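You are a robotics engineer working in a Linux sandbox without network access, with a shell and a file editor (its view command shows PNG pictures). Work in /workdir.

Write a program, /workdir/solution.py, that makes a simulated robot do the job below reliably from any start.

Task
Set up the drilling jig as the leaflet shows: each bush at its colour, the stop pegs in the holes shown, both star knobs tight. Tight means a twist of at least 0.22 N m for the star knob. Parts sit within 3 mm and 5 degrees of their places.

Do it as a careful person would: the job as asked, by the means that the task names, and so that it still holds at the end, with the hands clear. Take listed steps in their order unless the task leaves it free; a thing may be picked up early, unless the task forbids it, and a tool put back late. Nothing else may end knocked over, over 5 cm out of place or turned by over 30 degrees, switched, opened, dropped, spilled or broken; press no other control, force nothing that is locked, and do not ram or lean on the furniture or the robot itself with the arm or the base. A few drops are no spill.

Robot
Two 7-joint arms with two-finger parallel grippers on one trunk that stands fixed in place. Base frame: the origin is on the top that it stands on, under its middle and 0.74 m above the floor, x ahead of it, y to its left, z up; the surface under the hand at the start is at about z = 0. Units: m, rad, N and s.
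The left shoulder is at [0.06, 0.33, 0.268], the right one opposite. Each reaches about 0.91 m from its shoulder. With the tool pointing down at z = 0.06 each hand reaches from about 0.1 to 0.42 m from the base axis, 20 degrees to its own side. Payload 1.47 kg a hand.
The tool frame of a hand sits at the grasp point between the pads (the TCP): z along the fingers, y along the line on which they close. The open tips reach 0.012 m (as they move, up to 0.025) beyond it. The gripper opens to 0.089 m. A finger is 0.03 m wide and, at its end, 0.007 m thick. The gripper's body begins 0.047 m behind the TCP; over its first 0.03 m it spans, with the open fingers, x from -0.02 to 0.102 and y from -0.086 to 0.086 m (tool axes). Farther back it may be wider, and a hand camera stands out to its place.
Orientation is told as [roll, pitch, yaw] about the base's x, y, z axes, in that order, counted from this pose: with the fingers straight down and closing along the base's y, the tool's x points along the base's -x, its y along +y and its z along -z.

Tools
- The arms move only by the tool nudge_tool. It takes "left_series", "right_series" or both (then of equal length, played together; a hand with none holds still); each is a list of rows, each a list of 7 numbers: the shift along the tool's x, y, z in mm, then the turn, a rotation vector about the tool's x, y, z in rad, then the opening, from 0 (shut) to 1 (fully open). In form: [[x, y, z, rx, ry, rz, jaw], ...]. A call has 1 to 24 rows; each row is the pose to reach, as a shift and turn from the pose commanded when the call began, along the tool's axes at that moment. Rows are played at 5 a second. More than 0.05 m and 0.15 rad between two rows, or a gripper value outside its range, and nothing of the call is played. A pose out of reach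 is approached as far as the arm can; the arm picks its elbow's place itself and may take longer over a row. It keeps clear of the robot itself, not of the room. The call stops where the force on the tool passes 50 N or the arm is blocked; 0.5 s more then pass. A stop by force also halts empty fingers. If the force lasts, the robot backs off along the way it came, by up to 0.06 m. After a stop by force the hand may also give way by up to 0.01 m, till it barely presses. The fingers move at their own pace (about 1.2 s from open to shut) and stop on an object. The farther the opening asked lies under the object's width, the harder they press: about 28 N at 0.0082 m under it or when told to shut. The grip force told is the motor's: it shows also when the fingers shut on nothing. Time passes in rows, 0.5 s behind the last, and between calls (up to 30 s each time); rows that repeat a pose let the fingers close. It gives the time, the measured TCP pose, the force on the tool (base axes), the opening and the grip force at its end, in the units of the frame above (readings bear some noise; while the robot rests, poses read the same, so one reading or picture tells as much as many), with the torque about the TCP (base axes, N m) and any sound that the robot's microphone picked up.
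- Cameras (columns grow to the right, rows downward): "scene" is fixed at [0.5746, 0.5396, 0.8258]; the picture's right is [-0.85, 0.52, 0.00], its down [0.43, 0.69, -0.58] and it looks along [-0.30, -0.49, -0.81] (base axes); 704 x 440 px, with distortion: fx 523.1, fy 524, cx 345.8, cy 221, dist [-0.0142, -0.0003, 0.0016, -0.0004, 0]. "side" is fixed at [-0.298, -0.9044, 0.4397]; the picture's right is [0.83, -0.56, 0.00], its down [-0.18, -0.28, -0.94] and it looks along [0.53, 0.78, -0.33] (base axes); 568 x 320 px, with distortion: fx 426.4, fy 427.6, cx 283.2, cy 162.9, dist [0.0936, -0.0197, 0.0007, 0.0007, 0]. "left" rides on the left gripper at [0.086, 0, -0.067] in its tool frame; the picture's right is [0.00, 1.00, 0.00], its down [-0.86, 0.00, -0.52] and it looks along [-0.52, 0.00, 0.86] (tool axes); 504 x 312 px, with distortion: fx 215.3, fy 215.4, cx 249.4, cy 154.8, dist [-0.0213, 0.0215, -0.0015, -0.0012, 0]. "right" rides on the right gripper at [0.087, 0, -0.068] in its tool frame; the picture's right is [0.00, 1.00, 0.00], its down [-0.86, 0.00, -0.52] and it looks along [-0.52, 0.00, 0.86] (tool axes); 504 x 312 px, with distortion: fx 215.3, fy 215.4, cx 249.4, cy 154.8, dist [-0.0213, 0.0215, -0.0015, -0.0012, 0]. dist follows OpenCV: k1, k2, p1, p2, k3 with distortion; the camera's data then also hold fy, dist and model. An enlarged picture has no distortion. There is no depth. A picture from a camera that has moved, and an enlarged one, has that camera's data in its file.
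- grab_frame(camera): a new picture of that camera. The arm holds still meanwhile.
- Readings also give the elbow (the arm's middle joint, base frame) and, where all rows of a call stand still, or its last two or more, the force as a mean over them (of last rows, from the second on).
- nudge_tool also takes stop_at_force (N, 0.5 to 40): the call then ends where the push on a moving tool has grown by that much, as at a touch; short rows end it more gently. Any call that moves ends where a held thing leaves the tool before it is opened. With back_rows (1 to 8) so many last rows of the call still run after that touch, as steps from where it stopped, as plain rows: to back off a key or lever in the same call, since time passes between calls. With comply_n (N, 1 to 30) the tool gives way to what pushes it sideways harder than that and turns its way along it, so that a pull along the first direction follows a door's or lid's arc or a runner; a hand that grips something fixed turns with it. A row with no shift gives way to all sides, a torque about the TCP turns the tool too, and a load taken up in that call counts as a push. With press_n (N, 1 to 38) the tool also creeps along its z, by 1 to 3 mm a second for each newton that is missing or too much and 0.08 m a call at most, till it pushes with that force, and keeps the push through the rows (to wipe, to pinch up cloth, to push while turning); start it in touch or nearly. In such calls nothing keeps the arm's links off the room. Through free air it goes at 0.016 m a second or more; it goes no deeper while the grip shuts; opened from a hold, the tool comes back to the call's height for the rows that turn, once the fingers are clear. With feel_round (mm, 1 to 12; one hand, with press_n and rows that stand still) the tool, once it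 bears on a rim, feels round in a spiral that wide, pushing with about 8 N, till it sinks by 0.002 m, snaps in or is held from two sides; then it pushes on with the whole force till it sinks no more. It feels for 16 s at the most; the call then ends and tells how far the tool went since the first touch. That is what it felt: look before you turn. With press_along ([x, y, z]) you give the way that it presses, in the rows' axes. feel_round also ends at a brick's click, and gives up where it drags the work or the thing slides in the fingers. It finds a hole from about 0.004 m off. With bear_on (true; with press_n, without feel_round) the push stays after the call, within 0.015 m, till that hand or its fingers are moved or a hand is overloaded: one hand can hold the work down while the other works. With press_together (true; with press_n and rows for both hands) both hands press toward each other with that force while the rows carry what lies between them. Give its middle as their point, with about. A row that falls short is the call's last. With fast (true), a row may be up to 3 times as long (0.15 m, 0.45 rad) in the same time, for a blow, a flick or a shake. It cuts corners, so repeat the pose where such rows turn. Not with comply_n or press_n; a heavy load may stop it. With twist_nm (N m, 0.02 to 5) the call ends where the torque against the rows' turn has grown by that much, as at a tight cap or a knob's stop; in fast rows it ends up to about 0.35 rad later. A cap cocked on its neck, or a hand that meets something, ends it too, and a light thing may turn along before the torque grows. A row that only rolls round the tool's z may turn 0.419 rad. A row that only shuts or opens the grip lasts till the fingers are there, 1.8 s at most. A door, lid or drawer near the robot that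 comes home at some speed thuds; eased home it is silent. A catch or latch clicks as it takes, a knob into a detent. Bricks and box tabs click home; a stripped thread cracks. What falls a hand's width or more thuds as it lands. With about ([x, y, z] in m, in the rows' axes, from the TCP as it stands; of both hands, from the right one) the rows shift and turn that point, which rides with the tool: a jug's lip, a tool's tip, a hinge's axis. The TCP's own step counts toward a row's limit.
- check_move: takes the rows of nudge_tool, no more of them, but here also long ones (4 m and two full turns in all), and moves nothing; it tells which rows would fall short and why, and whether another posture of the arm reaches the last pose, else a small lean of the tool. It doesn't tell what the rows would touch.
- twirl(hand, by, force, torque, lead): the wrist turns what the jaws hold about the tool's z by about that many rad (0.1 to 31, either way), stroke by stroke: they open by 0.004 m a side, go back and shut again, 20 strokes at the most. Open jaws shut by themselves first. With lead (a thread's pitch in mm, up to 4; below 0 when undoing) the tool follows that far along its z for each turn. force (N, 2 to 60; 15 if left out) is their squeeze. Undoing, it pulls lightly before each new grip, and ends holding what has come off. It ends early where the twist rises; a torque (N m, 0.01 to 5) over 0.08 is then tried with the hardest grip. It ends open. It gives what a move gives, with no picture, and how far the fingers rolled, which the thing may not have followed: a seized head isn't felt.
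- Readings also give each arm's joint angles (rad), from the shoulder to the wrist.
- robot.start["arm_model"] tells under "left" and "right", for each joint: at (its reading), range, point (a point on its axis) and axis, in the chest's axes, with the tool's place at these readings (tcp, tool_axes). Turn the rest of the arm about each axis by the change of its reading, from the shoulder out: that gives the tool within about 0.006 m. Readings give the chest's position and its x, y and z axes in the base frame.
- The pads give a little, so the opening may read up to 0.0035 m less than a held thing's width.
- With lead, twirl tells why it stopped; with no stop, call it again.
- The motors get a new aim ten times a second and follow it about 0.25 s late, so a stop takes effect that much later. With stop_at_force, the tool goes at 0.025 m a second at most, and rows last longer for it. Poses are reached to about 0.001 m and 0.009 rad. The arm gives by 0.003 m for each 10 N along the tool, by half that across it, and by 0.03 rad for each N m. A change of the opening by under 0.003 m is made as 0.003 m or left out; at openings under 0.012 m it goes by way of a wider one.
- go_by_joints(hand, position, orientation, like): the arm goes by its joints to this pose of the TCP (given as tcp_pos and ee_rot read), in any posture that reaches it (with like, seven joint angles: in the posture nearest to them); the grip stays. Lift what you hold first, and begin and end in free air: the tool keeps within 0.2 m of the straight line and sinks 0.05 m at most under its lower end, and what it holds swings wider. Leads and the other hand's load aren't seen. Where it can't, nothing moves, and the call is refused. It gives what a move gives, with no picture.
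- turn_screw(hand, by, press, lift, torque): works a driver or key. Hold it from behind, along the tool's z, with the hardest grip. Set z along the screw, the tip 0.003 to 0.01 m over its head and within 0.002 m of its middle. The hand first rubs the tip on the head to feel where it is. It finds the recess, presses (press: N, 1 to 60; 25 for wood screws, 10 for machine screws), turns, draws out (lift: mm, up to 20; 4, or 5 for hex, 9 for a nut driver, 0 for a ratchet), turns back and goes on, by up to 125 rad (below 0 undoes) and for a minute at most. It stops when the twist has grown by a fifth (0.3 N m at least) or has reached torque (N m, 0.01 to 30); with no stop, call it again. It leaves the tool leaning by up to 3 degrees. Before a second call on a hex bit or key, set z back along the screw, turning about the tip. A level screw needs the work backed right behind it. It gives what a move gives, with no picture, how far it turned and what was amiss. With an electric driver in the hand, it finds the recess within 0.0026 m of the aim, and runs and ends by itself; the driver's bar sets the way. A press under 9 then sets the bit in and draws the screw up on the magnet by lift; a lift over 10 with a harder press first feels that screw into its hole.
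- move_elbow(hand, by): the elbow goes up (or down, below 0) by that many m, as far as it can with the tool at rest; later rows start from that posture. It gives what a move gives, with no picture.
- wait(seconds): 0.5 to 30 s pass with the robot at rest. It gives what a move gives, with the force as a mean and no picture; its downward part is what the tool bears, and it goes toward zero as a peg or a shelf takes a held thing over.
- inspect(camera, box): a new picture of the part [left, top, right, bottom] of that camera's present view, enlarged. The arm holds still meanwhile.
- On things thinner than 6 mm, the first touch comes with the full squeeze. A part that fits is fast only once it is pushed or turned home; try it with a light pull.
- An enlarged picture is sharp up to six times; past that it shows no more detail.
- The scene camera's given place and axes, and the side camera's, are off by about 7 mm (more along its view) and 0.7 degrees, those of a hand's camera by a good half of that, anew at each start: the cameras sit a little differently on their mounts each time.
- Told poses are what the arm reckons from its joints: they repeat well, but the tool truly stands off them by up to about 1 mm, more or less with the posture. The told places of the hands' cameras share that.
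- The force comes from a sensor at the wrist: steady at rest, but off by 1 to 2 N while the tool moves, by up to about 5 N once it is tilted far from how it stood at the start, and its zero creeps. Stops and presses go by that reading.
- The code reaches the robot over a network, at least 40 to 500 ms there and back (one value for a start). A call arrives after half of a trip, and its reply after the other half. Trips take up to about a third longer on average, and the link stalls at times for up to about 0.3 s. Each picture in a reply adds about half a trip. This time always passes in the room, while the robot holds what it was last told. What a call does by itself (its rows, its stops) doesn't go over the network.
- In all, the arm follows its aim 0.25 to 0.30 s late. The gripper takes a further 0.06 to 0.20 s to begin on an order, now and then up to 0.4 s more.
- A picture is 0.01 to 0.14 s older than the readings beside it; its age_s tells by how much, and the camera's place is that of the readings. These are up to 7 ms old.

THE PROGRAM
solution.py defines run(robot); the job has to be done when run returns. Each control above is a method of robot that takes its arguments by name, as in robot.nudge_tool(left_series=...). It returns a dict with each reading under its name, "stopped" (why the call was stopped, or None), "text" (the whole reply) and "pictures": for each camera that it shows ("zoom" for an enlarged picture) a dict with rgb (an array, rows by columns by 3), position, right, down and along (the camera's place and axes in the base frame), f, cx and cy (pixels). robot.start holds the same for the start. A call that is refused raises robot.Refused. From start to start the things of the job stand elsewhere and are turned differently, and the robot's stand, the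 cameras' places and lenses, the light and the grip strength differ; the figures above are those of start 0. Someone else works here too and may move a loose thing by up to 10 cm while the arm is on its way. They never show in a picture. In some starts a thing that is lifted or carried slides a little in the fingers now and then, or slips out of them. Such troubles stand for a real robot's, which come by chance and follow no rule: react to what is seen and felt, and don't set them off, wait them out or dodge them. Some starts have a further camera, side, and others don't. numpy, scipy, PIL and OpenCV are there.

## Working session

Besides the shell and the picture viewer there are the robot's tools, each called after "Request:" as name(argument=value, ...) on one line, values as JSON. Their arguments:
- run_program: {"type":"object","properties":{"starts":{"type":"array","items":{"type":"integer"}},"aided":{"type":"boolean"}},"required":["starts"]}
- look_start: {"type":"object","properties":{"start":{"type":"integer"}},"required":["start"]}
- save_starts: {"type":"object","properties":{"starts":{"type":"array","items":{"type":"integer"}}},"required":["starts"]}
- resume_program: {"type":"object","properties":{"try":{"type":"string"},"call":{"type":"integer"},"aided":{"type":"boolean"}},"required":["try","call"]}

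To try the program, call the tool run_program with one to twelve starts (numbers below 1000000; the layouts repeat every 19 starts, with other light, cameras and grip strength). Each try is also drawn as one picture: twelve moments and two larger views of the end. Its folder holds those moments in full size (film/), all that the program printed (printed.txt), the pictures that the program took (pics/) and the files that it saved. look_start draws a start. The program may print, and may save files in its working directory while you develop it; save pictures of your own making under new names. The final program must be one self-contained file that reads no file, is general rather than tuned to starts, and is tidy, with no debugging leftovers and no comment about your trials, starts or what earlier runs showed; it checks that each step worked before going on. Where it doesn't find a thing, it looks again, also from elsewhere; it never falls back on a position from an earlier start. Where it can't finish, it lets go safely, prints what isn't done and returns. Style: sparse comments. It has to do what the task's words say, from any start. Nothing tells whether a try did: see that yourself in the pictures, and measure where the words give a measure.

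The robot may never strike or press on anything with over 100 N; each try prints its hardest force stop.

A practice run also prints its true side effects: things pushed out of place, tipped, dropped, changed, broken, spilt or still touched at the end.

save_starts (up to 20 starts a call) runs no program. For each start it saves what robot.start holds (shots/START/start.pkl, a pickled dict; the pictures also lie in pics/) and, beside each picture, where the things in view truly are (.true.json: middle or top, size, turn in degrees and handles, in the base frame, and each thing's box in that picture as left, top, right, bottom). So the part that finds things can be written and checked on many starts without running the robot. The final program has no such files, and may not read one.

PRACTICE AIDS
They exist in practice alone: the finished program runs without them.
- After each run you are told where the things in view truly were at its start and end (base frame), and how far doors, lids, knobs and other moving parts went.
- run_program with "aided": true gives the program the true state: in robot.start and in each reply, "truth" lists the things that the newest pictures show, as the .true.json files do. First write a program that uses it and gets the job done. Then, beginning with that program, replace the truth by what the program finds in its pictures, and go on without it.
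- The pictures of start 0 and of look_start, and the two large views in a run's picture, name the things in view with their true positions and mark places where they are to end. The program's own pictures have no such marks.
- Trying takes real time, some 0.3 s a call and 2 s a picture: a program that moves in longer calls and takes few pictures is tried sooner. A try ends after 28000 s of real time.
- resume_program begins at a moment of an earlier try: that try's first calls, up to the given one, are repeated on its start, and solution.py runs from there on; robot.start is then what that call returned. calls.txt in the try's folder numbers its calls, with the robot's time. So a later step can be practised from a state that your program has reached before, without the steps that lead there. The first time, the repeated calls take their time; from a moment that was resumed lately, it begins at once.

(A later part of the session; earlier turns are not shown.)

```bash
cd /workdir && cat src/20_chain.py src/22_arm.py src/24_room.py
```

```text
# ---------------------------------------------------------------- kinematics

class Chain:
    """One arm's joints, from the robot's own description."""

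    def __init__(self, model, chest):
        self.at, self.limits = np.array(model['at']), np.array(model['range'])
        self.points, self.axes = apply(chest, model['point']), unit(model['axis']) @ chest[:3, :3].T
        u, _, vt = np.linalg.svd(np.array(model['tool_axes']).T)
        self.tool = chest @ pose(model['tcp'], u @ vt)
        self.base = self.points[0] * [1, 1, 0]
        self.spin = np.sign(self.axes[6] @ self.tool[:3, 2])

    def forward(self, q):
        R, t = np.eye(3), np.zeros(3)
        points, axes = np.empty((7, 3)), np.empty((7, 3))
        for i in range(7):
            points[i], axes[i] = R @ self.points[i] + t, R @ self.axes[i]
            R = R @ turn(self.axes[i] * (q[i] - self.at[i]))
            t = points[i] - R @ self.points[i]
        return pose(t, R) @ self.tool, points, axes

    def solve(self, T, q, wish=None, steps=40):
        """Joint angles for a pose, reached from q, or None. wish: a joint and the angle that it should have."""
        q = np.array(q, float)
        for i in range(steps):
            now, points, axes = self.forward(q)
            miss = np.r_[T[:3, 3] - now[:3, 3], 0.25 * cv2.Rodrigues(T[:3, :3] @ now[:3, :3].T)[0].ravel()]
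            J = np.vstack([np.cross(axes, now[:3, 3] - points).T, 0.25 * axes.T])
            back = J.T @ np.linalg.inv(J @ J.T + 2e-5 * np.eye(6))
            step = back @ miss
            if wish is not None and i < steps - 8:
                j, angle = wish
                free = (np.eye(7) - back @ J)[j]
                step += free * (angle - q[j] - step[j]) / (free[j] + 0.02)
            if np.linalg.norm(miss) < 3e-4 and np.abs(step).max() < 0.01:
                return q
            q += step * min(1, 0.4 / np.abs(step).max())
        return None

    def margin(self, q):
        return np.minimum(q - self.limits[:, 0], self.limits[:, 1] - q)

    def posture(self, T):
        """An elbow-up posture for a pose, or None."""
        wrist = T[:3, 3] - 0.247 * T[:3, 2] - self.base
        heading = np.arctan2(wrist[1], wrist[0]) * self.axes[0, 2]
        far = np.clip(np.hypot(*wrist[:2]) / 0.7, 0, 1)
        q = np.array([heading, 1.8 * far - 0.7, 0, 3.3 - 2.3 * far, 0, 0.6, 0])
        q[6] = self.spin * np.arctan2(*(self.forward(q)[0][:3, :3].T @ T[:3, 0])[1::-1])
        q = self.solve(T, q, (2, 0.0))
        if q is None:
            return None
        q[[0, 2, 4, 6]] = wrap(q[[0, 2, 4, 6]])
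        return q if self.margin(q).min() > 0.0 else None
# ---------------------------------------------------------------- moving and looking

class Trouble(Exception):
    """A step that did not work."""


class Refusal(Trouble):
    """A call that the robot would not make; nothing has moved."""


class Cornered(Trouble):
    """A part that the fingers cannot get hold of where it lies."""


class Missing(Trouble):
    """A part that is nowhere to be seen."""


def subdivide(start, poses, step=0.045, swing=0.135):
    out = []
    for end in poses:
        distance, angle = between(start, end)
        n = max(1, int(np.ceil(max(distance / step, angle / swing))))
        out += [blend(start, end, (i + 1) / n) for i in range(n)]
        start = end
    return out


class Arm:
    def __init__(self, robot, state, side):
        self.robot, self.state, self.side = robot, state, side
        chest = pose(state['chest position'], np.array(state['chest axes']).T)
        self.chain = Chain(state['arm_model'][side], chest)
        self.base = self.chain.base
        self.lens = state['pictures'][side]
        self.camera = inv(self.T) @ View(self.lens).told
        self.mount, self.offset, self.hue = np.eye(4), np.zeros(3), None
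        self.opening, self.shallow = FULL_GAP, False
        self.held = self.grip = self.grasp = self.width = self.bias = self.origin = self.plate = None
        self.aim = self.T

    @property
    def T(self):
        angles = self.state[self.side + '_ee_rot']
        return pose(self.state[self.side + '_tcp_pos'], Rotation.from_euler('xyz', angles).as_matrix() @ DOWN)

    @property
    def q(self):
        return np.array(self.state[self.side + '_joint angles'])

    @property
    def gap(self):
        return self.state[self.side + '_finger_gap']

    @property
    def force(self):
        return np.array(self.state[self.side + '_contact_force'])

    @property
    def torque(self):
        return np.array(self.state[self.side + '_ft_torque'])

    @property
    def is_empty(self):
        return self.gap < self.width - (3 if self.shallow else 5) * MM

    def call(self, name, **arguments):
        try:
            reply = getattr(self.robot, name)(**arguments)
        except self.robot.Refused as refusal:
            raise Refusal(f'{name} was refused: {refusal}')
        self.state.update({k: v for k, v in reply.items() if k != 'pictures'})
        return reply

    def rows(self, poses):
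        back, jaw = inv(self.aim), float(np.clip(self.opening / FULL_GAP, 0, 1))
        steps = [back @ T for T in poses]
        return {self.side + '_series': [[*map(float, D[:3, 3] / MM), *map(float, turn_of(D[:3, :3])), jaw] for D in steps]}

    def aimed_at(self, T, reply):
        """Keeps track of the commanded pose, which rows start from."""
        distance, angle = between(T, self.T)
        loaded = np.linalg.norm(self.force) > 3
        if "row's line" in reply['text'] and between(self.aim, T)[0] > 1e-5:
            way = T[:3, 3] - self.aim[:3, 3]
            T = blend(self.aim, T, (self.T - self.aim)[:3, 3] @ way / (way @ way))
            distance, angle = between(T, self.T)
        lost = not loaded and (distance > 2.5 * MM or angle > 0.02)
        self.aim = self.T if lost or 'now the measured one' in reply['text'] else T

    def nudge(self, poses, **options):
        reply = self.call('nudge_tool', **self.rows(poses), **options)
        self.aimed_at(poses[-1], reply)
        return reply

    def follow(self, poses, step=0.045, swing=0.135, **options):
        """Goes through the poses on straight lines. Returns why it was stopped, or None."""
        rest = subdivide(self.aim, poses, step, swing)
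        while rest:
            n = max(1, min(next((i for i, T in enumerate(rest) if between(self.aim, T)[1] > 2.9), 24), 24))
            stopped = self.nudge(rest[:n], **options)['stopped']
            rest = rest[n:]
            if stopped or (rest and between(self.aim, rest[0])[0] > step + 0.02):
                return stopped or 'fell short'
            rest = subdivide(self.aim, rest[:1], step + 0.004, swing + 0.01) + rest[1:]
        return None

    def set_gap(self, gap):
        self.opening = min(gap, FULL_GAP)
        self.nudge([self.aim] * 2)

    def reaches(self, poses):
        """Asks the robot whether it can follow these poses from where it stands."""
        try:
            return 'fall short' not in self.call('check_move', **self.rows(poses))['text']
        except Refusal:
            return False

    def raised(self, by):
        """A higher pose within reach: straight up or, near the arm's own base, back along the tool or outward."""
        ways = Z, -self.aim[:3, 2], Z + unit((self.aim[:3, 3] - self.base) * [1, 1, 0])
        poses = [shifted(self.aim, way * by / way[2]) for way in ways if way[2] > 0.4]
        return next((T for T in poses if self.reaches([T])), poses[0])

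    def go_by_joints(self, T, q):
        angles = Rotation.from_matrix(T[:3, :3] @ DOWN).as_euler('xyz')
        reply = self.call('go_by_joints', hand=self.side, position=T[:3, 3].tolist(), orientation=angles.tolist(),
                          like=[float(a) for a in q])
        self.aimed_at(T, reply)
        return reply['stopped']

    def polar(self, T):
        """A pose as seen from the arm's base: heading, radius, height, lean (2) and twist (0: camera outward)."""
        x, y, z = T[:3, 3] - self.base
        heading = np.arctan2(y, x)
        R = turn(-Z * heading) @ T[:3, :3]
        lean = unit(np.cross(-Z, R[:, 2])) * np.arccos(np.clip(-R[2, 2], -1, 1))
        return np.array([heading, np.hypot(x, y), z, *lean[:2], yaw_of(turn(-lean) @ R)])

    def from_polar(self, heading, radius, height, lean_x=0.0, lean_y=0.0, twist=0.0):
        R = turn(Z * heading)
        return pose(self.base + R @ [radius, 0, height], R @ turn([lean_x, lean_y, 0]) @ tool_down(np.pi + twist))

    def view_from(self, T):
        """The view that the camera would have at this tool pose."""
        view = View(self.lens, self.mount)
        view.told = T @ self.camera
        return view

    def look(self, points=None, most=6.0):
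        """A picture, enlarged round the given points."""
        whole = self.view_from(self.T)
        size = np.array([whole.width, whole.height])
        if points is not None:
            pixels = np.clip(whole.project(points), 0, size)
            half = size / 2 * np.clip((np.ptp(pixels, axis=0) / size).max(), 1 / most, 1)
            middle = np.clip((pixels.min(0) + pixels.max(0)) / 2, half, size - half)
        if points is None or half[0] > 0.47 * size[0]:
            data = self.call('grab_frame', camera=self.side)['pictures'][self.side]
        else:
            corners = [int(round(v)) for v in (*(middle - half), *(middle + half))]
            data = self.call('inspect', camera=self.side, box=corners)['pictures']['zoom']
        view = View(data, self.mount, self.hue)
        view.told = shifted(view.told, -self.offset)
        view.tool, view.reading = view.told @ inv(self.camera), self.T[:3, 3]
        view.screens = [s.moved(view.tool) for s in finger_solids(self.gap)]
        return view

    def align(self, views):
        """Takes out the fixed step between the told places of camera and tool, found from views at several headings."""
        A = np.vstack([np.hstack([np.eye(3), view.tool[:3, :3]]) for view in views] + [0.1 * np.eye(6)])
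        steps = np.concatenate([view.tool[:3, 3] - view.reading for view in views] + [np.zeros(6)])
        fixed, riding = np.linalg.lstsq(A, steps, rcond=None)[0].reshape(2, 3)
        self.offset, self.camera = self.offset + fixed, shifted(self.camera, riding)
        log('aligned', self.side, fixed * 1e3, riding * 1e3)
        for view in views:
            view.told = shifted(view.told, -fixed)
            view.tool = view.told @ inv(self.camera)

    def links(self, q):
        """Points that lie within 0.05 of the skin of the upper arm, elbow, forearm and wrist."""
        T, p, axes = self.chain.forward(q)
        over = p[6] - 0.11 * T[:3, 2]
        along = unit(axes[4] * np.sign(axes[4] @ (p[4] - p[3])))
        line = [p[1], p[2], p[3], p[4] - 0.28 * along, p[4], over, p[6]]
        wide = [(p[3], axes[3] * 0.065), (p[4] - 0.28 * along, axes[3] * 0.055), (p[4], axes[5] * 0.04)]
        pairs = list(zip(line, line[1:])) + [(c - d, c + d) for c, d in wide]
        return np.vstack([np.linspace(a, b, 5) for a, b in pairs])
# ---------------------------------------------------------------- the room, and ways through it

POLE = [rod(45, (0, 60)), box((-110, 60), (-32, 32), (45, 115)),
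        Solid(pose((-0.105, 0, 0.45), turn(Y * -0.27)), (0.024, 0.024, 0.37), True)]
TABLE = box((-2000, 2000), (-2000, 2000), (-500, 0))
# The plate is screwed to the bench, so these are told in its frame: the walls, the corner with the tin, the top.
WALLS = [box((385, 2000), (-2000, 2000), (0, 2000)), box((-2000, 2000), (675, 2000), (0, 2000)), rod(48, (0, 65), (300, 540))]
BENCH = (-0.38, 0.35), (-0.625, 0.625)


class Room:
    """What is known to stand on the bench, and the two arms."""

    def __init__(self, robot):
        state = dict(robot.start)
        self.arms = [Arm(robot, state, side) for side in ('left', 'right')]
        self.things, self.plate, self.leaflet, self.stands = [], None, None, {}
        self.bases = [s.moved(pose(arm.base)) for arm in self.arms for s in (rod(66, (0, 30)), rod(56, (0, 330)))]

    def other(self, arm):
        return self.arms[arm is self.arms[0]]

    def tall(self):
        """The leaflet and the walls; until they are found, wherever they may be."""
        if self.plate is None:
            return POLE + [box((620, 2000), (-2000, 2000), (0, 2000)), box((-2000, 2000), (500, 2000), (0, 2000)),
                           box((380, 800), (-700, 700), (0, 270))]
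        return POLE + self.card() + [s.moved(self.plate.T) for s in WALLS]

    def card(self):
        if self.leaflet is None:
            return [box((110, 400), (-330, 330), (0, 270)).moved(self.plate.T)]
        return [s.moved(self.leaflet) for s in LEAFLET_SOLIDS]

    def fixtures(self):
        return [s for solids in self.stands.values() for s in solids]

    def solids(self, without=()):
        return [TABLE] + self.tall() + self.fixtures() + self.low(without) + self.bases

    def low(self, without=()):
        held = [arm.held for arm in self.arms]
        return [s for t in self.things if t not in without and t not in held for s in t.solids()]

    def all_of(self, kind):
        return [t for t in self.things if t.kind == kind]

    def hand_points(self, arm, gap=None, load=True):
        points = [HAND_POINTS, finger_points(round((arm.gap if gap is None else gap) / MM))]
        if load and arm.held:
            points += [s.surface(0.008) for s in arm.held.solids(arm.grasp)]
        return np.vstack(points)

    def hand_solids(self, arm):
        own = HAND_BODY + finger_solids(arm.gap) + (arm.held.solids(arm.grasp) if arm.held else [])
        return [s.moved(arm.T) for s in own]

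    def bars(self, arm):
        """What the arm's links have to keep away from."""
        return [TABLE] + self.tall() + [s for s in self.bases if s.distance(arm.base) > 0.1]

    def line_is_clear(self, start, end, points, solids):
        least = min(0.01, *(clearance(apply(T, points), solids) - 0.001 for T in (start, end)))
        return all(clearance(apply(T, points), solids) >= least for T in subdivide(start, [end], 0.015, 0.08))

    def swing_is_clear(self, arm, q0, q1, points, solids):
        """Whether the hand and arm stay in free air, and near the straight line, while the joints go from q0 to q1."""
        steps = np.linspace(q0, q1, int(np.abs(q1 - q0).max() / 0.08) + 3)
        poses = [arm.chain.forward(q)[0] for q in steps]
        path = np.array([T[:3, 3] for T in poses])
        off_line = np.linalg.norm(np.cross(path - path[0], unit(path[-1] - path[0])), axis=1).max()
        if off_line > 0.16 or path[:, 2].min() < min(path[0, 2], path[-1, 2]) - 0.035:
            return False
        tall = self.bars(arm)
        room = min(0.06, *(clearance(arm.links(q)[5:], tall, 0.07) - 0.003 for q in (q0, q1)))
        least = min(0.03, *(clearance(apply(T, points), solids) - 0.004 for T in (poses[0], poses[-1])))
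        return least > 0.006 and all(clearance(apply(T, points), solids) >= least for T in poses) \
            and all(clearance(arm.links(q)[5:], tall, 0.07) >= room for q in steps)

    def route(self, arm, goal):
        """Legs (pose, joint angles or None for a straight line) that lead to the goal; None if there is no way."""
        solids = self.solids() + self.hand_solids(self.other(arm))
        points = self.hand_points(arm, max(arm.gap, arm.opening) if arm.held is None else arm.gap)[::2]
        here, there = arm.polar(arm.T), arm.polar(goal)
        distance, angle = between(arm.T, goal)
        if distance < 0.13 and angle < 0.5 and abs(here[5] - there[5]) < 1 \
                and self.line_is_clear(arm.T, goal, points, solids) and arm.reaches([goal]):
            return [(goal, None)]
        for radius, height in itertools.product((None, 0.3), (0.0, 0.15, 0.22, 0.34, 0.42)):
            up, over = (shifted(T, Z * max(0.0, height - T[2, 3])) for T in (arm.T, goal))
            stops = [over]
            if radius:
                middle = (here + there) / 2
                stops.insert(0, arm.from_polar(middle[0], radius, max(height, middle[2]), twist=middle[5]))
            angles = [arm.chain.solve(up, arm.q)] + [self.posture(arm, T) for T in stops]
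            if any(q is None for q in angles) or (not height and min(here[2], there[2]) < 0.11):
                continue
            if (self.line_is_clear(arm.T, up, points, solids) and self.line_is_clear(over, goal, points, solids)
                    and all(self.swing_is_clear(arm, a, b, points, solids) for a, b in zip(angles, angles[1:]))
                    and (height <= here[2] or arm.reaches([up]))):
                return [(up, None)] * bool(height > here[2]) + list(zip(stops, angles[1:])) \
                    + [(goal, None)] * bool(height > there[2])
        return None

    def travel(self, arm, goal, alone=True):
        """Takes the hand to the goal through free air. False if there is no way."""
        if alone:
            self.park(self.other(arm))
        legs = self.route(arm, goal)
        for T, q in legs or []:
            try:
                stopped = arm.follow([T]) if q is None else arm.go_by_joints(T, q)
            except Refusal:
                return False
            if stopped:
                raise Trouble(f'the {arm.side} arm was stopped on its way: {stopped}')
        return bool(legs) and between(arm.T, goal)[0] < 0.01

    def by_nearness(self, point):
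        return sorted(self.arms, key=lambda arm: np.linalg.norm(point - arm.base))

    def park(self, arm):
        rest = arm.from_polar(0.0, 0.14, 0.56)
        if between(arm.T, rest)[0] < 0.01 or self.travel(arm, rest, alone=False):
            return
        arm.follow([arm.raised(max(0.0, 0.38 - arm.T[2, 3]))], step=0.02, stop_at_force=8)
        if arm.T[2, 3] < 0.3 or arm.go_by_joints(rest, arm.chain.posture(rest)):
            raise Trouble(f'the {arm.side} arm cannot get out of the way')

    def keeps_off_bases(self, arm, T):
        """Whether the robot lets the hand come so near to its two bases."""
        tips = apply(T, OPEN_TIPS)
        own, other = (np.linalg.norm((tips - a.base)[:, :2], axis=1).min() for a in (arm, self.other(arm)))
        wrist = np.linalg.norm((T[:3, 3] - 0.3 * T[:3, 2] - arm.base)[:2])
        return other > 0.15 and (T[2, 3] > 0.4 or (own > 0.083 and wrist > 0.184 - 0.4 * max(T[2, 3] - 0.04, 0)))

    def posture(self, arm, T):
        """A posture for the pose with room to spare at its joints and round its links, or None."""
        q = arm.chain.posture(T) if self.keeps_off_bases(arm, T) else None
        if q is None or (arm.chain.margin(q) < [0.1, 0.03, 0.1, 0.01, 0.1, 0.1, 0.25]).any():
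            return None
        return q if clearance(arm.links(q)[5:], self.bars(arm), 0.07) > 0.06 else None

    def in_sight(self, eye, point, solids):
        return not any(s.hides(eye, np.array([point]))[0] for s in solids)

    def vantages(self, arm, point, distance, cost, pitches=(0.0, 0.2, 0.4, 0.54), screened=True):
        """Tool poses from which the camera sees the point, cheapest first; cost takes the way from point to camera."""
        heading = arm.polar(pose(point))[0]
        solids, points = self.solids(), self.hand_points(arm)[::3]
        screens = (self.tall() if screened else POLE) + self.bases
        options = []
        for twist, pitch in itertools.product(np.linspace(-2.4, 2.4, 13), pitches):
            R = tool_down(heading + np.pi + twist, pitch)
            back = -R @ arm.camera[:3, :3] @ unit([0, -0.12, 1])
            T = pose(point + distance * back - R @ arm.camera[:3, 3], R)
            options.append((cost(back, R) + 0.03 * abs(arm.polar(T)[5] - arm.polar(arm.T)[5]), len(options), T, back))
        for _, _, T, back in sorted(options):
            if (self.in_sight(point + distance * back, point + 0.01 * back, screens)
                    and clearance(apply(T, points), solids) > 0.025 and self.posture(arm, T) is not None):
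                yield T

    def go_to_see(self, arm, point, distance, cost=lambda back, R: 1 - back[2], **options):
        return any(self.travel(arm, T) for T in itertools.islice(self.vantages(arm, point, distance, cost, **options), 5))
```

```bash
cd /workdir && cat src/30_fit.py src/32_find.py
```

```text
# ---------------------------------------------------------------- fitting shapes to edges

def sample(image, pixels):
    p = np.asarray(pixels, np.float32)
    flat = p.reshape(-1, 2)
    pad = -len(flat) % 1024 + 1024
    grid = np.vstack([flat, np.zeros((pad, 2), np.float32)]).reshape(-1, 1024, 2)
    out = cv2.remap(image, grid, None, cv2.INTER_LINEAR, borderMode=cv2.BORDER_REPLICATE)
    return out.reshape(-1, *image.shape[2:])[:len(flat)].reshape(p.shape[:-1] + image.shape[2:])


def smooth_of(view):
    if not hasattr(view, 'smooth'):
        view.smooth = cv2.GaussianBlur(view.rgb.astype(np.float32), (0, 0), 0.8)
    return view.smooth


def visible_edges(view, shape, T, screens=()):
    """Points in the part's frame, their pixels, the normals (toward a polygon's inside) and the dark sides."""
    eye = view.T[:3, 3]
    rows = shape.seen_from(apply(inv(T), eye))
    points = apply(T, rows[:, :3])
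    pixels = view.project(points)
    keep = view.inside(pixels, 3) & ((points - eye) @ view.T[:3, 2] > 0.02)
    for s in (*screens, *view.screens):
        keep &= ~s.hides(eye, points, 0.6 * MM)
    tangent = unit(view.project(points + rows[:, 3:6] @ T[:3, :3].T * 1e-4) - pixels)
    normal = np.column_stack([tangent[:, 1], -tangent[:, 0]])
    return rows[keep, :3], pixels[keep], normal[keep], rows[keep, 6]


def edge_profiles(view, pixels, normal, dark, reach):
    """Edge strength along each normal, at half-pixel offsets."""
    offsets = np.arange(-int(2 * reach) - 1, int(2 * reach) + 2) * 0.5
    line = pixels[:, None] + np.r_[offsets[0] - 1, offsets[0] - 0.5, offsets, offsets[-1] + 0.5,
                                   offsets[-1] + 1][:, None] * normal[:, None]
    side = np.column_stack([-normal[:, 1], normal[:, 0]])[:, None]
    colour = sum(sample(smooth_of(view), line + k * side) for k in (-1.2, 0, 1.2)) / 3
    step = colour[:, 4:] - colour[:, :-4]
    strength = np.linalg.norm(step, axis=-1) / np.sqrt(colour.mean(-1).mean(-1, keepdims=True) + 20)
    strength[step.sum(-1) * dark[:, None] > 0] *= 0.2
    return offsets, strength


def match_edges(view, pixels, normal, dark, reach):
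    """Offset of the best edge along each normal, and a weight for it."""
    offsets, s = edge_profiles(view, pixels, normal, dark, reach)
    peaks = (s[:, 1:-1] >= s[:, :-2]) & (s[:, 1:-1] > s[:, 2:])
    merit = np.sqrt(s[:, 1:-1]) * peaks * np.exp(-0.7 * (offsets[1:-1] / reach) ** 2)
    i, n = merit.argmax(1) + 1, np.arange(len(s))
    a, b, c = s[n, i - 1], s[n, i], s[n, i + 1]
    offset = offsets[i] + 0.5 * np.clip(0.5 * (a - c) / np.minimum(a - 2 * b + c, -1e-6), -1, 1)
    return offset, np.clip((b - 0.35) / 1.0, 0, 1) * (merit.max(1) > 0)


def moved_by(T, d, about=np.zeros(3)):
    R = turn(d[3:]) @ T[:3, :3]
    return pose(apply(T, about) + d[:3] - R @ about, R)


def scale_at(view, point):
    """Pixels per metre."""
    return view.f[0] / max((point - view.T[:3, 3]) @ view.T[:3, 2], 0.03)


def fit(views, shape, T, slack, reach, screens=(), axes=np.eye(3)):
    """Refines a pose. slack: its prior spread in mm and degrees along the given axes; reach: search width in m.

    Returns the pose and the share of the visible edges that were found where it puts them."""
    slack = np.array(slack, float) * ([MM] * 3 + [np.pi / 180] * 3)
    basis = np.kron(np.eye(2), axes)[:, slack > 0] * slack[slack > 0]
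    x = np.zeros(basis.shape[1])
    for shrink in (1, 0.7, 0.45, 0.25, 0.12, 0, 0):
        found = []
        for view in views:
            now = moved_by(T, basis @ x, shape.middle)
            points, pixels, normal, dark = visible_edges(view, shape, now, screens)
            if len(points):
                width = np.clip(reach * shrink * scale_at(view, now[:3, 3]), 2.0, 60)
                offset, weight = match_edges(view, pixels, normal, dark, width)
                found.append((view, points, pixels + offset[:, None] * normal, normal, weight, np.full(len(points), width)))
        if not found:
            return T, 0.0
        weight, width = (np.concatenate([f[k] for f in found]) for k in (4, 5))

        def misses(x):
            now = moved_by(T, basis @ x, shape.middle)
            return np.concatenate([((v.project(apply(now, p)) - u) * n).sum(1) for v, p, u, n, _, _ in found])

        r = misses(x)
        J = np.column_stack([(misses(x + e * 1e-3) - r) / 1e-3 for e in np.eye(len(x))])
        step = np.zeros(len(x))
        for soft in (0.6, 0.4, 0.3, 0.25, 0.25):
            w = weight / (1 + ((r + J @ step) / (soft * width)) ** 2) ** 2 / (0.4 * width + 0.7) ** 2
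            step = -np.linalg.solve(J.T @ (J * w[:, None]) + np.eye(len(x)), J.T @ (w * r) + x)
        x = x + step
    hits = weight * np.exp(-0.5 * ((r + J @ step) / 1.0) ** 2)
    return moved_by(T, basis @ x, shape.middle), float(hits.sum() / max(len(hits), 20))
# ---------------------------------------------------------------- finding shapes by paint and edges

# Relative to the bench top: log(R/G), log(B/G), the darkest and the brightest log level; then spread and most glare.
PAINTS = {'bench': (0, 0, -1.5, 0.2, 0.035, 0.2), 'beech': (0.01, -0.14, 0.2, 0.9, 0.04, 0.35),
          'pine': (-0.09, -0.11, 0.25, 1.0, 0.04, 0.3), 'birch': (-0.12, 0.06, 0.35, 1.2, 0.035, 0.5),
          'grey': (-0.25, 0.19, -0.4, 1.4, 0.06, 0), 'black': (-0.24, 0.19, -1.4, 0.25, 0.075, 0),
          'brass': (0.08, -0.8, -1.2, 1.0, 0.14, 0.45), 'yellow': (-0.07, -0.75, -0.4, 1.1, 0.08, 0.55),
          'red': (0.55, 0.06, -0.8, 0.8, 0.08, 0.55), 'green': (-0.62, -0.17, -0.8, 0.8, 0.08, 0.55),
          'blue': (-0.6, 0.52, -0.8, 0.8, 0.07, 0.45)}
GLARE = np.array([-0.26, 0.21])
LOOK_ALIKE = [('pine', 'birch'), ('brass', 'yellow'), ('grey', 'black')]


def tones_of(view):
    logs = np.log(smooth_of(view) + 8)
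    return np.dstack([logs[..., 0] - logs[..., 1], logs[..., 2] - logs[..., 1], logs.mean(-1)])


def bench_hue(view):
    """The bench's hue in this camera, from a picture that shows much of it."""
    pixels = np.stack(np.meshgrid(np.arange(2, view.width, 4), np.arange(2, view.height, 4)), -1).reshape(-1, 2)
    x, y, _ = view.on_level(pixels, 0).T
    tones = tones_of(view)[pixels[:, 1], pixels[:, 0]][(x > 0) & (x < 0.62) & (np.abs(y) < 0.55)]
    mode = np.array([0.28, -0.22, 4.45])
    for width in (2, 1.5, 1, 1, 0.7, 0.7):
        weights = np.exp(-0.5 * (((tones - mode) / (width * np.array([0.06, 0.06, 0.25]))) ** 2).sum(1)) + 1e-12
        mode = weights @ tones / weights.sum()
    return mode[:2]


def paint_map(view, paint):
    """How likely each pixel is to show this paint."""
    def likeness(name):
        *hue, low, high, spread, glare = PAINTS[name]
        off, way, level = tones[..., :2] - np.float32(hue), np.float32(GLARE - hue), tones[..., 2]
        off -= np.clip(off @ way / (way @ way + 1e-6), -0.5 * glare, glare)[..., None] * way
        return np.exp(-0.5 * (((off / spread) ** 2).sum(-1) + ((level - np.clip(level, low, high)) / 0.15) ** 2))

    if paint not in view.maps:
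        tones = tones_of(view) - np.r_[view.hue, 0].astype(np.float32)
        levels = tones[..., 2][np.linalg.norm(tones[..., :2], axis=-1) < 0.035]
        tones[..., 2] -= np.median(levels) if len(levels) > 4000 else 4.3
        like = {name: likeness(name) for name in PAINTS}
        for name in PAINTS:
            kin = next((group for group in LOOK_ALIKE if name in group), (name,))
            others = np.max([like[other] for other in PAINTS if other not in kin], axis=0)
            view.maps[name] = (like[name] / (like[name] + others + 0.04)).astype(np.float16)
    return view.maps[paint]


def edge_map(view, blur):
    """The colour gradient's tensor (xx, xy, yy) at a blur in pixels."""
    blur = round(max(blur, 0.9), 1)
    if blur not in view.maps:
        image = cv2.GaussianBlur(view.rgb.astype(np.float32), (0, 0), blur)
        gx, gy = (cv2.Sobel(image, -1, *d) * blur / 8 / np.sqrt(image.mean(-1, keepdims=True) + 20) for d in ((1, 0), (0, 1)))
        view.maps[blur] = np.dstack([(gx * gx).sum(-1), (gx * gy).sum(-1), (gy * gy).sum(-1)]).astype(np.float32)
    return view.maps[blur]


def uncovered(view, solids):
    """A mask of the pixels that show none of these solids."""
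    mask = np.zeros((view.height, view.width), np.uint8)
    mask[2:-2, 2:-2] = 1
    for s in solids:
        corners = s.surface(0.02)
        corners = corners[(corners - view.T[:3, 3]) @ view.T[:3, 2] > 0.01]
        if len(corners):
            cv2.fillConvexPoly(mask, cv2.convexHull(np.clip(view.project(corners), -9000, 9000).astype(np.int32)), 0)
    return mask


def look_up(view, image, points):
    """An image's values at these points, and whether they are in the picture and not behind a finger."""
    if not hasattr(view, 'free'):
        view.free = uncovered(view, view.screens)
    pixels = np.clip(view.project(points) + 0.5, 0, [view.width - 1, view.height - 1]).astype(int)
    return image[pixels[..., 1], pixels[..., 0]], view.free[pixels[..., 1], pixels[..., 0]]


def painted(view, shape, T, shifts=np.zeros((1, 3))):
    """The share of a shape's faces that show its paint, for each shift of its pose."""
    points, weights = shape.faces_seen(T, view.T[:3, 3])
    values, seen = look_up(view, paint_map(view, shape.paint), points + shifts[:, None])
    return (values * seen) @ weights / np.maximum(seen @ weights, 0.7 * weights.sum() + 1e-9)


def outlined(view, shape, T, shifts, step):
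    """How well a shape's edges lie on the picture's, to within a step, for each shift of its pose."""
    rows = shape.seen_from(apply(inv(T), view.T[:3, 3]))
    rows = rows[::len(rows) // 90 + 1]
    points = apply(T, rows[:, :3])
    tx, ty = unit(view.project(points + rows[:, 3:6] @ T[:3, :3].T * 1e-4) - view.project(points)).T
    tensor, seen = look_up(view, edge_map(view, 0.55 * step * scale_at(view, apply(T, shape.middle))), points + shifts[:, None])
    xx, xy, yy = np.moveaxis(tensor, -1, 0)
    along = np.maximum(xx * tx * tx + 2 * xy * tx * ty + yy * ty * ty, 0)
    across = np.maximum(np.sqrt(np.maximum(xx + yy - along, 0)) - np.sqrt(along), 0)
    return (across / (across + 0.5) * seen).sum(1) / np.maximum(seen.sum(1), 0.7 * len(rows))


def guesses(view, kind, spots, step, stances=RESTS):
    """(merit, pose) of the best places for a part among the spots under its middle, best first."""
    shape, centre, found = SHAPES[kind], spots.mean(0), []
    for rests in stances.get(kind, ()):
        own = []
        for rest in rests:
            T = shifted(rest, centre)
            paint = painted(view, shape, T, spots - centre)
            keep = np.argsort(-paint)[:60 if shape.radius < 0.05 else 1500]
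            keep = keep[paint[keep] > max(0.15, 0.6 * paint.max())]
            if len(keep):
                merit = outlined(view, shape, T, spots[keep] - centre, step) * np.sqrt(paint[keep])
                own.append((merit.max(), shifted(rest, spots[keep[merit.argmax()]])))
        own.sort(key=lambda g: -g[0])
        found += own[:1] + [g for g in own if between(g[1], own[0][1])[1] > 0.3][:1]
    return sorted(found, key=lambda g: -g[0])


def grid(centre, half_x, half_y, step):
    x, y = np.meshgrid(np.arange(-half_x, half_x + 1e-9, step), np.arange(-half_y, half_y + 1e-9, step), indexing='ij')
    return np.stack([centre[0] + x, centre[1] + y, 0 * x], -1)


def step_for(kind):
    return float(np.clip(SHAPES[kind].radius / 14, 0.003, 0.008))


def scan(view, kind, spots, known):
    """Guesses for each patch of the part's paint in a wide picture. spots: a grid on what the part may rest on."""
    shape, step = SHAPES[kind], step_for(kind)
    tops = spots + Z * apply(RESTS[kind][0][0], shape.hull[np.abs(shape.solids[0].distance(shape.hull)) < 1e-4])[:, 2].max()
    paint, seen = look_up(view, paint_map(view, shape.paint) * cv2.erode(uncovered(view, known), None), tops)
    paint = ndimage.gaussian_filter(paint.astype(float) * seen * ((tops - view.T[:3, 3]) @ view.T[:3, 2] > 0.05), 1.3)
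    likely, found = paint > 0.25, []
    while likely.any() and len(found) < 14:
        best = spots[np.unravel_index(np.argmax(paint * likely), paint.shape)]
        near = np.linalg.norm((spots - best)[..., :2], axis=-1) < 1.3 * shape.radius
        found.append(guesses(view, kind, spots[near & ndimage.binary_dilation(likely)], step)[:1])
        likely &= ~near
    return [g for one in found for g in one]


def level_axes(T):
    """Upright axes whose y lies along the part's y, or across a part that has tipped."""
    y = unit(np.cross(Z, T[:3, 2]) if abs(T[2, 2]) < 0.9 else T[:3, 1] * [1, 1, 0])
    return np.column_stack([np.cross(y, Z), y, Z])


def pins_toward(view, T):
    """How much more plainly the fence's steel pins show at this pose than on the opposite face of its body."""
    def plainness(at):
        points = apply(at, PIN_POINTS)
        steel, seen = look_up(view, paint_map(view, 'grey'), points)
        seen = seen[1] * ~SHAPES['fence'].solids[0].moved(at).hides(view.T[:3, 3], points[1], 0.5 * MM)
        return (steel[1] - (steel[0] + steel[2]) / 2) @ seen / seen.sum() if seen.sum() > 6 else 0.12

    return plainness(T) - plainness(T @ FENCE_FLIP)


def judge(views, kind, T, reach, height=0.0, screens=(), leaning=False):
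    """A resting part's fitted pose, and a score for its edges and its paint. height: how unsure that is, in mm."""
    shape, tipped = SHAPES[kind], abs(T[2, 2]) < 0.9
    swing = 4 * (kind == 'fence'), 3 * (tipped and kind not in ('fence', 'riser')), 0 if kind in ROUND and not tipped else 5
    slack = (reach / MM, reach / MM, height, *((9, 9, 9) if leaning else swing))
    T, edges = fit(views, shape, T, slack, reach, screens, level_axes(T))
    if kind == 'fence':
        pins = pins_toward(views[-1], T)
        T, edges = T if pins > 0 else T @ FENCE_FLIP, edges * (0.94 + 0.45 * abs(pins))
    return T, edges * np.sqrt(min(1.0, 1.5 * max(painted(view, shape, T)[0] for view in views)))
```

```bash
cd /workdir && cat src/40_eyes.py
```

```text
# ---------------------------------------------------------------- looking round

COUNTS = {'holder': 1, 'bar': 1, 'washer': 2, 'fence': 1, 'riser': 2, 'knob': 2, **dict.fromkeys(BORES, 1), 'peg': 2}
RIVALS = ('yellow', 'peg', 'knob', 'washer')
SEEN, SURE = 0.42, 0.66


def cube(point, half):
    return point + half * np.array(list(itertools.product((-1, 1), repeat=3)))


def calibrate(views, T):
    """The camera's error on its mount and the plate's pose, from pictures of the plate taken from all round."""
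    shape, mount = SHAPES['plate'], np.eye(4)

    def changed(x):
        return mount @ pose(x[:3] * MM, turn(x[3:6] * MM)), moved_by(T, np.r_[x[6:8], 0, 0, 0, x[8]] * MM)

    def misses(x):
        tried, plate = changed(x)
        out = [x * 0.02]
        for view, points, pixels, normal, weight in found:
            view.mount = tried
            out.append(((view.project(apply(plate, points)) - pixels) * normal).sum(1) * weight)
        return np.concatenate(out)

    for reach in (0.008, 0.003, 0.001, 0.001):
        found = []
        for view in views:
            view.mount = mount
            points, pixels, normal, dark = visible_edges(view, shape, fit([view], shape, T, (5, 5, 5, 0.3, 0.3, 1), reach)[0])
            if len(points):
                offset, weight = match_edges(view, pixels, normal, dark, 2.0)
                found.append((view, points, pixels + offset[:, None] * normal, normal, weight))
        best = least_squares(misses, np.zeros(9), loss='soft_l1', f_scale=0.5)
        mount, T = changed(best.x)
    return mount, T, np.median(np.abs(best.fun))


def marks_of(view, T):
    """The bar's pose with its colour marks toward its -x, and their order from its +y: None if unclear, () if blank."""
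    readings = []
    for way in (T, T @ flat_pose(0, 0, 0, np.pi)):
        points = apply(way, np.array([[(x, y + dy, 14) for x in (-16, -14) for dy in (-7, 0, 7)] for _, y in BUSH_HOLES]) * MM)
        shares = {c: np.prod(look_up(view, paint_map(view, c), points), axis=0).mean(1) for c in BORES}
        readings += [(np.mean([shares[c][i] for i, c in enumerate(order)]), order, way) for order in itertools.permutations(BORES)]
    best, second = sorted(readings, key=lambda r: -r[0])[:2]
    log('marks', best[1], round(best[0], 2), round(best[0] - second[0], 2))
    if best[0] - second[0] > 0.12:
        return best[2], best[1]
    return T, () if best[0] < 0.03 else None


class Eyes:
    """Finds the things on the bench and keeps the room's list of them."""

    def __init__(self, room):
        self.room, self.wide, self.after_fall = room, [], False

    def overview(self, arm, point, distances=(0.36, 0.44, 0.3), **options):
        if not any(self.room.go_to_see(arm, point, d, **options) for d in distances):
            return None
        view = arm.look()
        if arm.hue is None:
            arm.hue = view.hue = bench_hue(view)
        return view

    def find_plate(self):
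        room = self.room
        for y, arm in itertools.product((0.0, 0.15, -0.15), room.arms[::-1]):
            view = self.overview(arm, np.array([0.28, y, 0]), (0.48, 0.54))
            found = scan(view, 'plate', grid((0.3, 0.05), 0.2, 0.4, step_for('plate')), []) if view else []
            for _, T in sorted(found, key=lambda g: -g[0])[:2]:
                T, score = judge([view], 'plate', T, 0.012, 5)
                if score > 0.55:
                    room.plate = Thing('plate', flat_pose(*T[:2, 3], 0, yaw_of(T)), score)
                    room.things.append(room.plate)
                    return
        raise Trouble('the base plate was not found')

    def learn_camera(self, arm):
        room, plate, views = self.room, self.room.plate, []
        self.overview(arm, plate.middle - 0.08 * X)
        for distance in (1.0, 1.3):
            for yaw, pitch, d, y in ((0, 0.2, 0.19, 0.08), (0, 0.2, 0.19, -0.08), (1.57, 0, 0.22, 0), (1.57, 0.54, 0.34, 0),
                                     (3.14, 0.3, 0.19, 0.08), (3.14, 0.3, 0.19, -0.08), (-1.57, 0, 0.22, 0), (-1.57, 0.5, 0.3, 0)):
                if room.go_to_see(arm, apply(plate.T, [0, y, PLATE_TOP * MM]), d * distance,
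                                  lambda back, R: abs(wrap(yaw_of(R) - np.pi - yaw)), pitches=(pitch,)):
                    views.append(arm.look(apply(plate.T, plate.shape.hull * 1.05)))
            if len(views) >= 5:
                arm.align(views)
                arm.mount, arm.plate, miss = calibrate(views, plate.T)
                log('calibrated', arm.side, len(views), arm.mount[:3, 3] * 1e3, np.degrees(turn_of(arm.mount[:3, :3])), arm.plate[:3, 3] * 1e3, np.degrees(yaw_of(arm.plate)), miss)
                if miss < 0.6:
                    plate.T = arm.plate
                    return
        raise Trouble(f'the {arm.side} camera could not be lined up with the plate')

    def find_leaflet(self):
        room = self.room
        for (y, x), arm in itertools.product(((0, -0.5), (0.08, -0.3), (-0.08, -0.65)), room.by_nearness(room.plate.middle)):
            view = self.overview(arm, apply(room.plate.T, [0.22, y, 0.14]), (0.4, 0.46), pitches=(0.0, -0.2),
                                 cost=lambda back, R: np.linalg.norm(back - [x, 0, 0.85]), screened=False)
            spots = grid(apply(room.plate.T, [0.23, 0, 0]), 0.1, 0.18, 0.008).reshape(-1, 3)
            for _, T in guesses(view, 'leaflet', spots, 0.008) if view else []:
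                T, score = judge([view], 'leaflet', T, 0.012)
                log('leaflet', apply(T, [0.0965, 0, 0]), np.degrees(yaw_of(T)) - 90, score)
                if score > 0.5:
                    room.leaflet = T
                    return
        raise Trouble('the leaflet was not found')

    def read_leaflet(self):
        """The holes that the leaflet's view from above shows pegs in."""
        room, expected = self.room, self.room.leaflet @ PLAN
        for (x, distance), arm in itertools.product(((-0.6, 0.3), (-0.4, 0.36), (-0.75, 0.42)), room.by_nearness(expected[:3, 3])):
            if room.go_to_see(arm, expected[:3, 3], distance, lambda back, R: np.linalg.norm(back - [x, 0, 0.8]), pitches=(0.0, -0.2)):
                view = arm.look(apply(expected, SHAPES['plan'].hull * 1.4))
                T, score = fit([view], SHAPES['plan'], expected, (6, 6, 3, 1, 1, 2), 0.009, axes=expected[:3, :3])
                discs = np.array([ring(4, 0, hole, n=8)[:, :3] for hole in PEG_HOLES]) * PLAN_SCALE
                tones, seen = look_up(view, tones_of(view), apply(T, discs))
                blueness = tones[..., 1].mean(1)
                order = np.argsort(blueness)
                log('plan', score, (inv(expected) @ T)[:3, 3] * 1e3, blueness)
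                if score > 0.6 and seen.all() and blueness[order[2]] - blueness[order[1]] > 0.15:
                    return [PEG_HOLES[i] for i in sorted(order[:2])]
        raise Trouble('the leaflet could not be read')

    def slabs(self):
        """What a part may lie on."""
        room = self.room
        bare = [s for s in room.fixtures() if not s.round] * self.after_fall
        return bare + [t.solids()[0] for t in room.things if t.kind in ('plate', 'holder') or (t.kind == 'bar' and t.fitted)]

    def ground(self, spots):
        """The spots, raised to about where a part would rest on a slab or in its holes."""
        spots = np.array(spots)
        for slab in self.slabs():
            over = slab.distance(spots * [1, 1, 0] + Z * slab.T[2, 3]) < 0
            spots[over, 2] = np.maximum(spots[over, 2], slab.T[2, 3] + slab.half[2] - 0.007)
        return spots

    def sinking(self, kind, T):
        """How far a part lies above the surface, or the seat in a hole, that it is nearest to."""
        middle, levels = apply(T, SHAPES[kind].middle), [0.0]
        if kind in STAND_HEIGHTS and (kind not in self.room.stands or clearance(middle[None], self.room.stands[kind]) < 0.015):
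            levels.append(STAND_HEIGHTS[kind] * MM)
        for slab in self.slabs():
            if slab.distance(np.r_[middle[:2], slab.T[2, 3]]) < 0.01:
                top = slab.T[2, 3] + slab.half[2]
                levels += [top, top - SHANKS.get(kind, 0) * MM * (T[2, 2] > 0.95)]
        return min(apply(T, SHAPES[kind].hull)[:, 2].min() - np.array(levels), key=abs)

    def screens(self, without):
        return self.room.low(without) + self.room.tall() + self.room.bases

    def refine(self, views, kind, guess, reach, without=(), leaning=False):
        """A part's fitted pose and score; one that rests on something is preferred."""
        shape, screens = SHAPES[kind], self.screens(without)
        T, score = judge(views, kind, guess, reach, 8, screens, leaning)
        shown, whole = (len(visible_edges(views[-1], shape, T, s)[0]) for s in (screens, ()))
        rested, least = [], 0.85 * score * (self.sinking(kind, T) > -1.5 * MM)
        for start, width in [(T, 1.5 * MM)] * (not leaning) + [(guess, 3 * MM)] * bool(kind == 'fence' and abs(guess[2, 2]) < 0.5):
            above, ray = self.sinking(kind, start), apply(start, shape.middle) - views[-1].T[:3, 3]
            if above < 4 * MM:
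                rested.append(judge(views, kind, shifted(start, -ray * above / ray[2]), width, 0, screens))
        T, score = max((f for f in rested if f[1] >= least), key=lambda f: f[1], default=(T, 0.9 * score))
        return T, score * min(1.0, 2 * shown / max(whole, 1))

    def is_free(self, kind, T, without=()):
        room, middle = self.room, apply(T, SHAPES[kind].middle)
        solids = self.screens(without) + room.fixtures() * (kind not in STAND_HEIGHTS)
        twin = any(np.linalg.norm(t.middle - middle) < 0.008 for t in room.all_of(kind) if t not in without)
        return clearance(middle[None], solids) > (-1 if kind == 'washer' else 4) * MM and not twin

    def identify(self, view, sought, point, radius, without=()):
        """The sought part, or one like it, that a close picture shows near the point; or None."""
        found = []
        for stances, kind in [(RESTS, kind) for kind in (RIVALS if sought in RIVALS else (sought,))] + [(LEANS, sought)]:
            enough = 0.8 if sought == 'bar' else SURE
            if stances is LEANS and (not self.after_fall or any(t.score > (enough if t.kind == sought else 0.5) for t in found)):
                break
            step = max(step_for(kind) * 0.55, radius / 16)
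            spots = self.ground(grid(point, radius, radius, step)).reshape(-1, 3)
            tried = guesses(view, kind, spots, step, stances)
            for merit, T in [g for g in tried if g[0] > 0.7 * tried[0][0]][:6]:
                T, score = self.refine([view], kind, T, 2 * step, without, stances is LEANS)
                log('      tried', kind, round(merit, 2), round(score, 2), apply(T, SHAPES[kind].middle) * 1e3, round(np.degrees(tilt_of(T))))
                score *= 1.0 if T[2, 2] > 0.9 and stances is RESTS else 0.88
                if score > SEEN and self.is_free(kind, T, without):
                    found.append(Thing(kind, T, score))
        best = max(found, key=lambda t: t.score, default=None)
        return self.oriented(view, best, without) if best and sought == 'bar' else best

    def oriented(self, view, bar, without):
        """The bar with its ends and faces told apart, or None. Its holes also fit when they are one out of step."""
        for y in (-0.036, 0.036):
            T, score = self.refine([view], 'bar', bar.T @ pose(Y * y), 3 * MM, without, tilt_of(bar.T) > 0.01)
            if score > bar.score + 0.1:
                bar = Thing('bar', T, score)
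                break
        bar.T, bar.marks = marks_of(view, bar.T)
        if bar.marks == () and self.after_fall and bar.score > 0.6:
            return Thing('bar', bar.T @ BAR_FLIP, bar.score)
        return bar if bar.marks else None

    def come_close(self, point, radius, aside):
        """The arm whose camera now looks at the point from near by, or None."""
        for arm, distance in itertools.product(self.room.by_nearness(point), np.array([0.19, 0.3, 0.42]) + radius):
            outward = turn(Z * aside) @ unit((point - arm.base) * [1, 1, 0])
            if self.room.go_to_see(arm, point, distance, lambda back, R: abs(back[2] - 0.9) - 0.3 * back @ outward,
                                   pitches=(-0.25, 0.0, 0.2, 0.4)):
                return arm
        return None

    def examine(self, kind, point, aside=0.0):
        """Takes a close look at a place where a part of this kind may be."""
        radius = SHAPES[kind].radius
        arm = self.come_close(point, radius, aside)
        return arm and self.identify(arm.look(cube(point, 0.85 * radius + 0.018)), kind, point, 0.02 + 0.1 * radius)

    def look_again(self, arm, thing):
        """Brings a part's pose up to date from where the hand hovers. Returns how far it has shifted and turned."""
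        was, radius = thing.T, thing.shape.radius
        view = arm.look(cube(thing.middle, 0.85 * radius + 0.012))
        T, score = self.refine([view], thing.kind, was, 3 * MM, [thing])
        level, as_good = judge([view], thing.kind, was, 3 * MM, 0, self.screens([thing]))
        if as_good > max(score - 0.08, SEEN):
            T, score = level, max(score, as_good)
        if score < min(0.85 * thing.score, SURE):
            other = self.identify(view, thing.kind, thing.middle, 0.025, [thing])
            if other and other.kind == thing.kind and other.score > score + 0.05:
                T, score = other.T, other.score
        log('again', thing.kind, round(score, 2), (T - was)[:3, 3] * 1e3, round(np.degrees(between(was, T)[1]), 1))
        if score < SEEN:
            raise Trouble(f'the {thing.name} is no longer where it was')
        thing.T = marks_of(view, T)[0] if thing.kind == 'bar' else T
        return between(was, thing.T)

    def survey(self, turn_by=0.0):
        """Wide pictures of the whole bench."""
        self.wide = []
        for arm, side in zip(self.room.arms, (1, -1)):
            for x, y in ((-0.19, 0.14), (0.1, 0.14), (0.12, 0.45), (-0.19, 0.45)):
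                point = apply(self.room.plate.T, [x, side * y, 0])
                self.glance(arm, np.maximum(point, [0.15, -9, 0]), turn_by)

    def glance(self, arm, point, turn_by=0.0):
        outward = turn(Z * turn_by) @ unit((point - arm.base) * [1, 1, 0])
        view = self.overview(arm, point, cost=lambda back, R: 1 - back[2] + 0.15 * R[:, 0] @ -outward)
        self.wide += [view] * bool(view)
        return view

    def candidates(self, kind):
        room, found = self.room, []
        (near, far), (right, left) = BENCH
        spots = apply(room.plate.T, grid(((near + far) / 2, 0), (far - near) / 2, left, step_for(kind)))
        spots = self.ground(spots)
        known = room.low(room.all_of('plate') + room.all_of('holder')) + room.bases + POLE + room.card()
        known += room.fixtures() * (kind not in STAND_HEIGHTS)
        for view in self.wide:
            found += [(merit, apply(T, SHAPES[kind].middle)) for merit, T in scan(view, kind, spots, known) if self.is_free(kind, T)]
        best = []
        for merit, point in sorted(found, key=lambda f: -f[0]):
            if merit > 0.2 and all(np.linalg.norm(point - other) > 0.012 + 0.3 * SHAPES[kind].radius for _, other in best):
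                best.append((merit, point))
        log('candidates', kind, [(round(m, 2), (p * 1e3).round().tolist()) for m, p in best[:5]])
        return [point for _, point in best[:6]] + self.hideouts() * (kind == 'washer' and self.after_fall)

    def hideouts(self):
        """Places where a wide picture does not tell a washer from what it lies on."""
        bars = [apply(bar.T, [0, y, 0.014]) for bar in self.room.all_of('bar') if bar.fitted for y in np.linspace(-0.1, 0.1, 6)]
        return [apply(base.T, [x, 0, 0.008]) for base in self.room.stands.get('washer', [])[:1] for x in (-0.022, 0.022)] + bars

    def missing(self):
        return [kind for kind, count in COUNTS.items() if len(self.room.all_of(kind)) < count]

    def note(self, thing):
        room = self.room
        room.things.append(thing)
        log('FOUND', thing.kind, round(thing.score, 2), thing.middle * 1e3, 'tilt', round(np.degrees(tilt_of(thing.T))), 'yaw', round(np.degrees(yaw_of(thing.T))))
        if thing.kind == 'bar' and abs(thing.T[2, 3] - STAND_HEIGHTS['bar'] * MM) < 0.003 and 'bar' not in room.stands:
            room.stands['bar'] = [s.moved(thing.T) for s in BAR_REST]
        pair = [t.T[:3, 3] for t in room.all_of('washer') if abs(t.T[2, 3] - 0.022) < 0.003]
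        if thing.kind == 'washer' and len(pair) == 2:
            at = flat_pose(*np.mean(pair, axis=0)[:2], 0, np.arctan2(*(pair[1] - pair[0])[1::-1]))
            room.stands['washer'] = [s.moved(at) for s in WASHER_STAND]

    def confirmed(self, thing, aside, enough):
        """A doubtful find, or a part on its side, counts once a look from elsewhere agrees with it."""
        def is_plain(found):
            return found.score > SURE and abs(found.T[2, 2]) > 0.97

        if thing is None or is_plain(thing):
            return thing
        for turn_by in (1.7, -1.7)[:1 + (thing.score > SURE)]:
            again = self.examine(thing.kind, thing.middle, aside + turn_by)
            if again and is_plain(again):
                return again
            if again and again.kind == thing.kind and np.linalg.norm(again.middle - thing.middle) < 0.006 \
                    and thing.score + again.score > 2 * enough:
                return max(thing, again, key=lambda t: t.score)
        return None

    def pursue(self, aside=0.0, enough=0.53):
        """Follows up the wide pictures for each kind that is short."""
        for kind in self.missing():
            for point in self.candidates(kind) if kind in self.missing() else []:
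                if kind in self.missing() and clearance(point[None], self.room.low()) > (-0.5 if kind == 'washer' else -2) * MM:
                    thing = self.confirmed(self.examine(kind, point, aside), aside, enough)
                    if thing and thing.kind in self.missing():
                        self.note(thing)

    def take_stock(self, near=None):
        """Looks for the parts that are short, first round a place where one was lost."""
        self.after_fall = near is not None
        for turn_by in (0.0, 2.0) if near is not None else ():
            if self.missing():
                self.wide = []
                any(self.glance(arm, near * [1, 1, 0], turn_by) for arm in self.room.by_nearness(near))
                self.pursue(turn_by)
        for turn_by, enough in ((0.0, 0.53), (1.4, 0.5), (-1.4, 0.45)):
            if self.missing():
                self.survey(turn_by)
                self.pursue(turn_by, enough)
```

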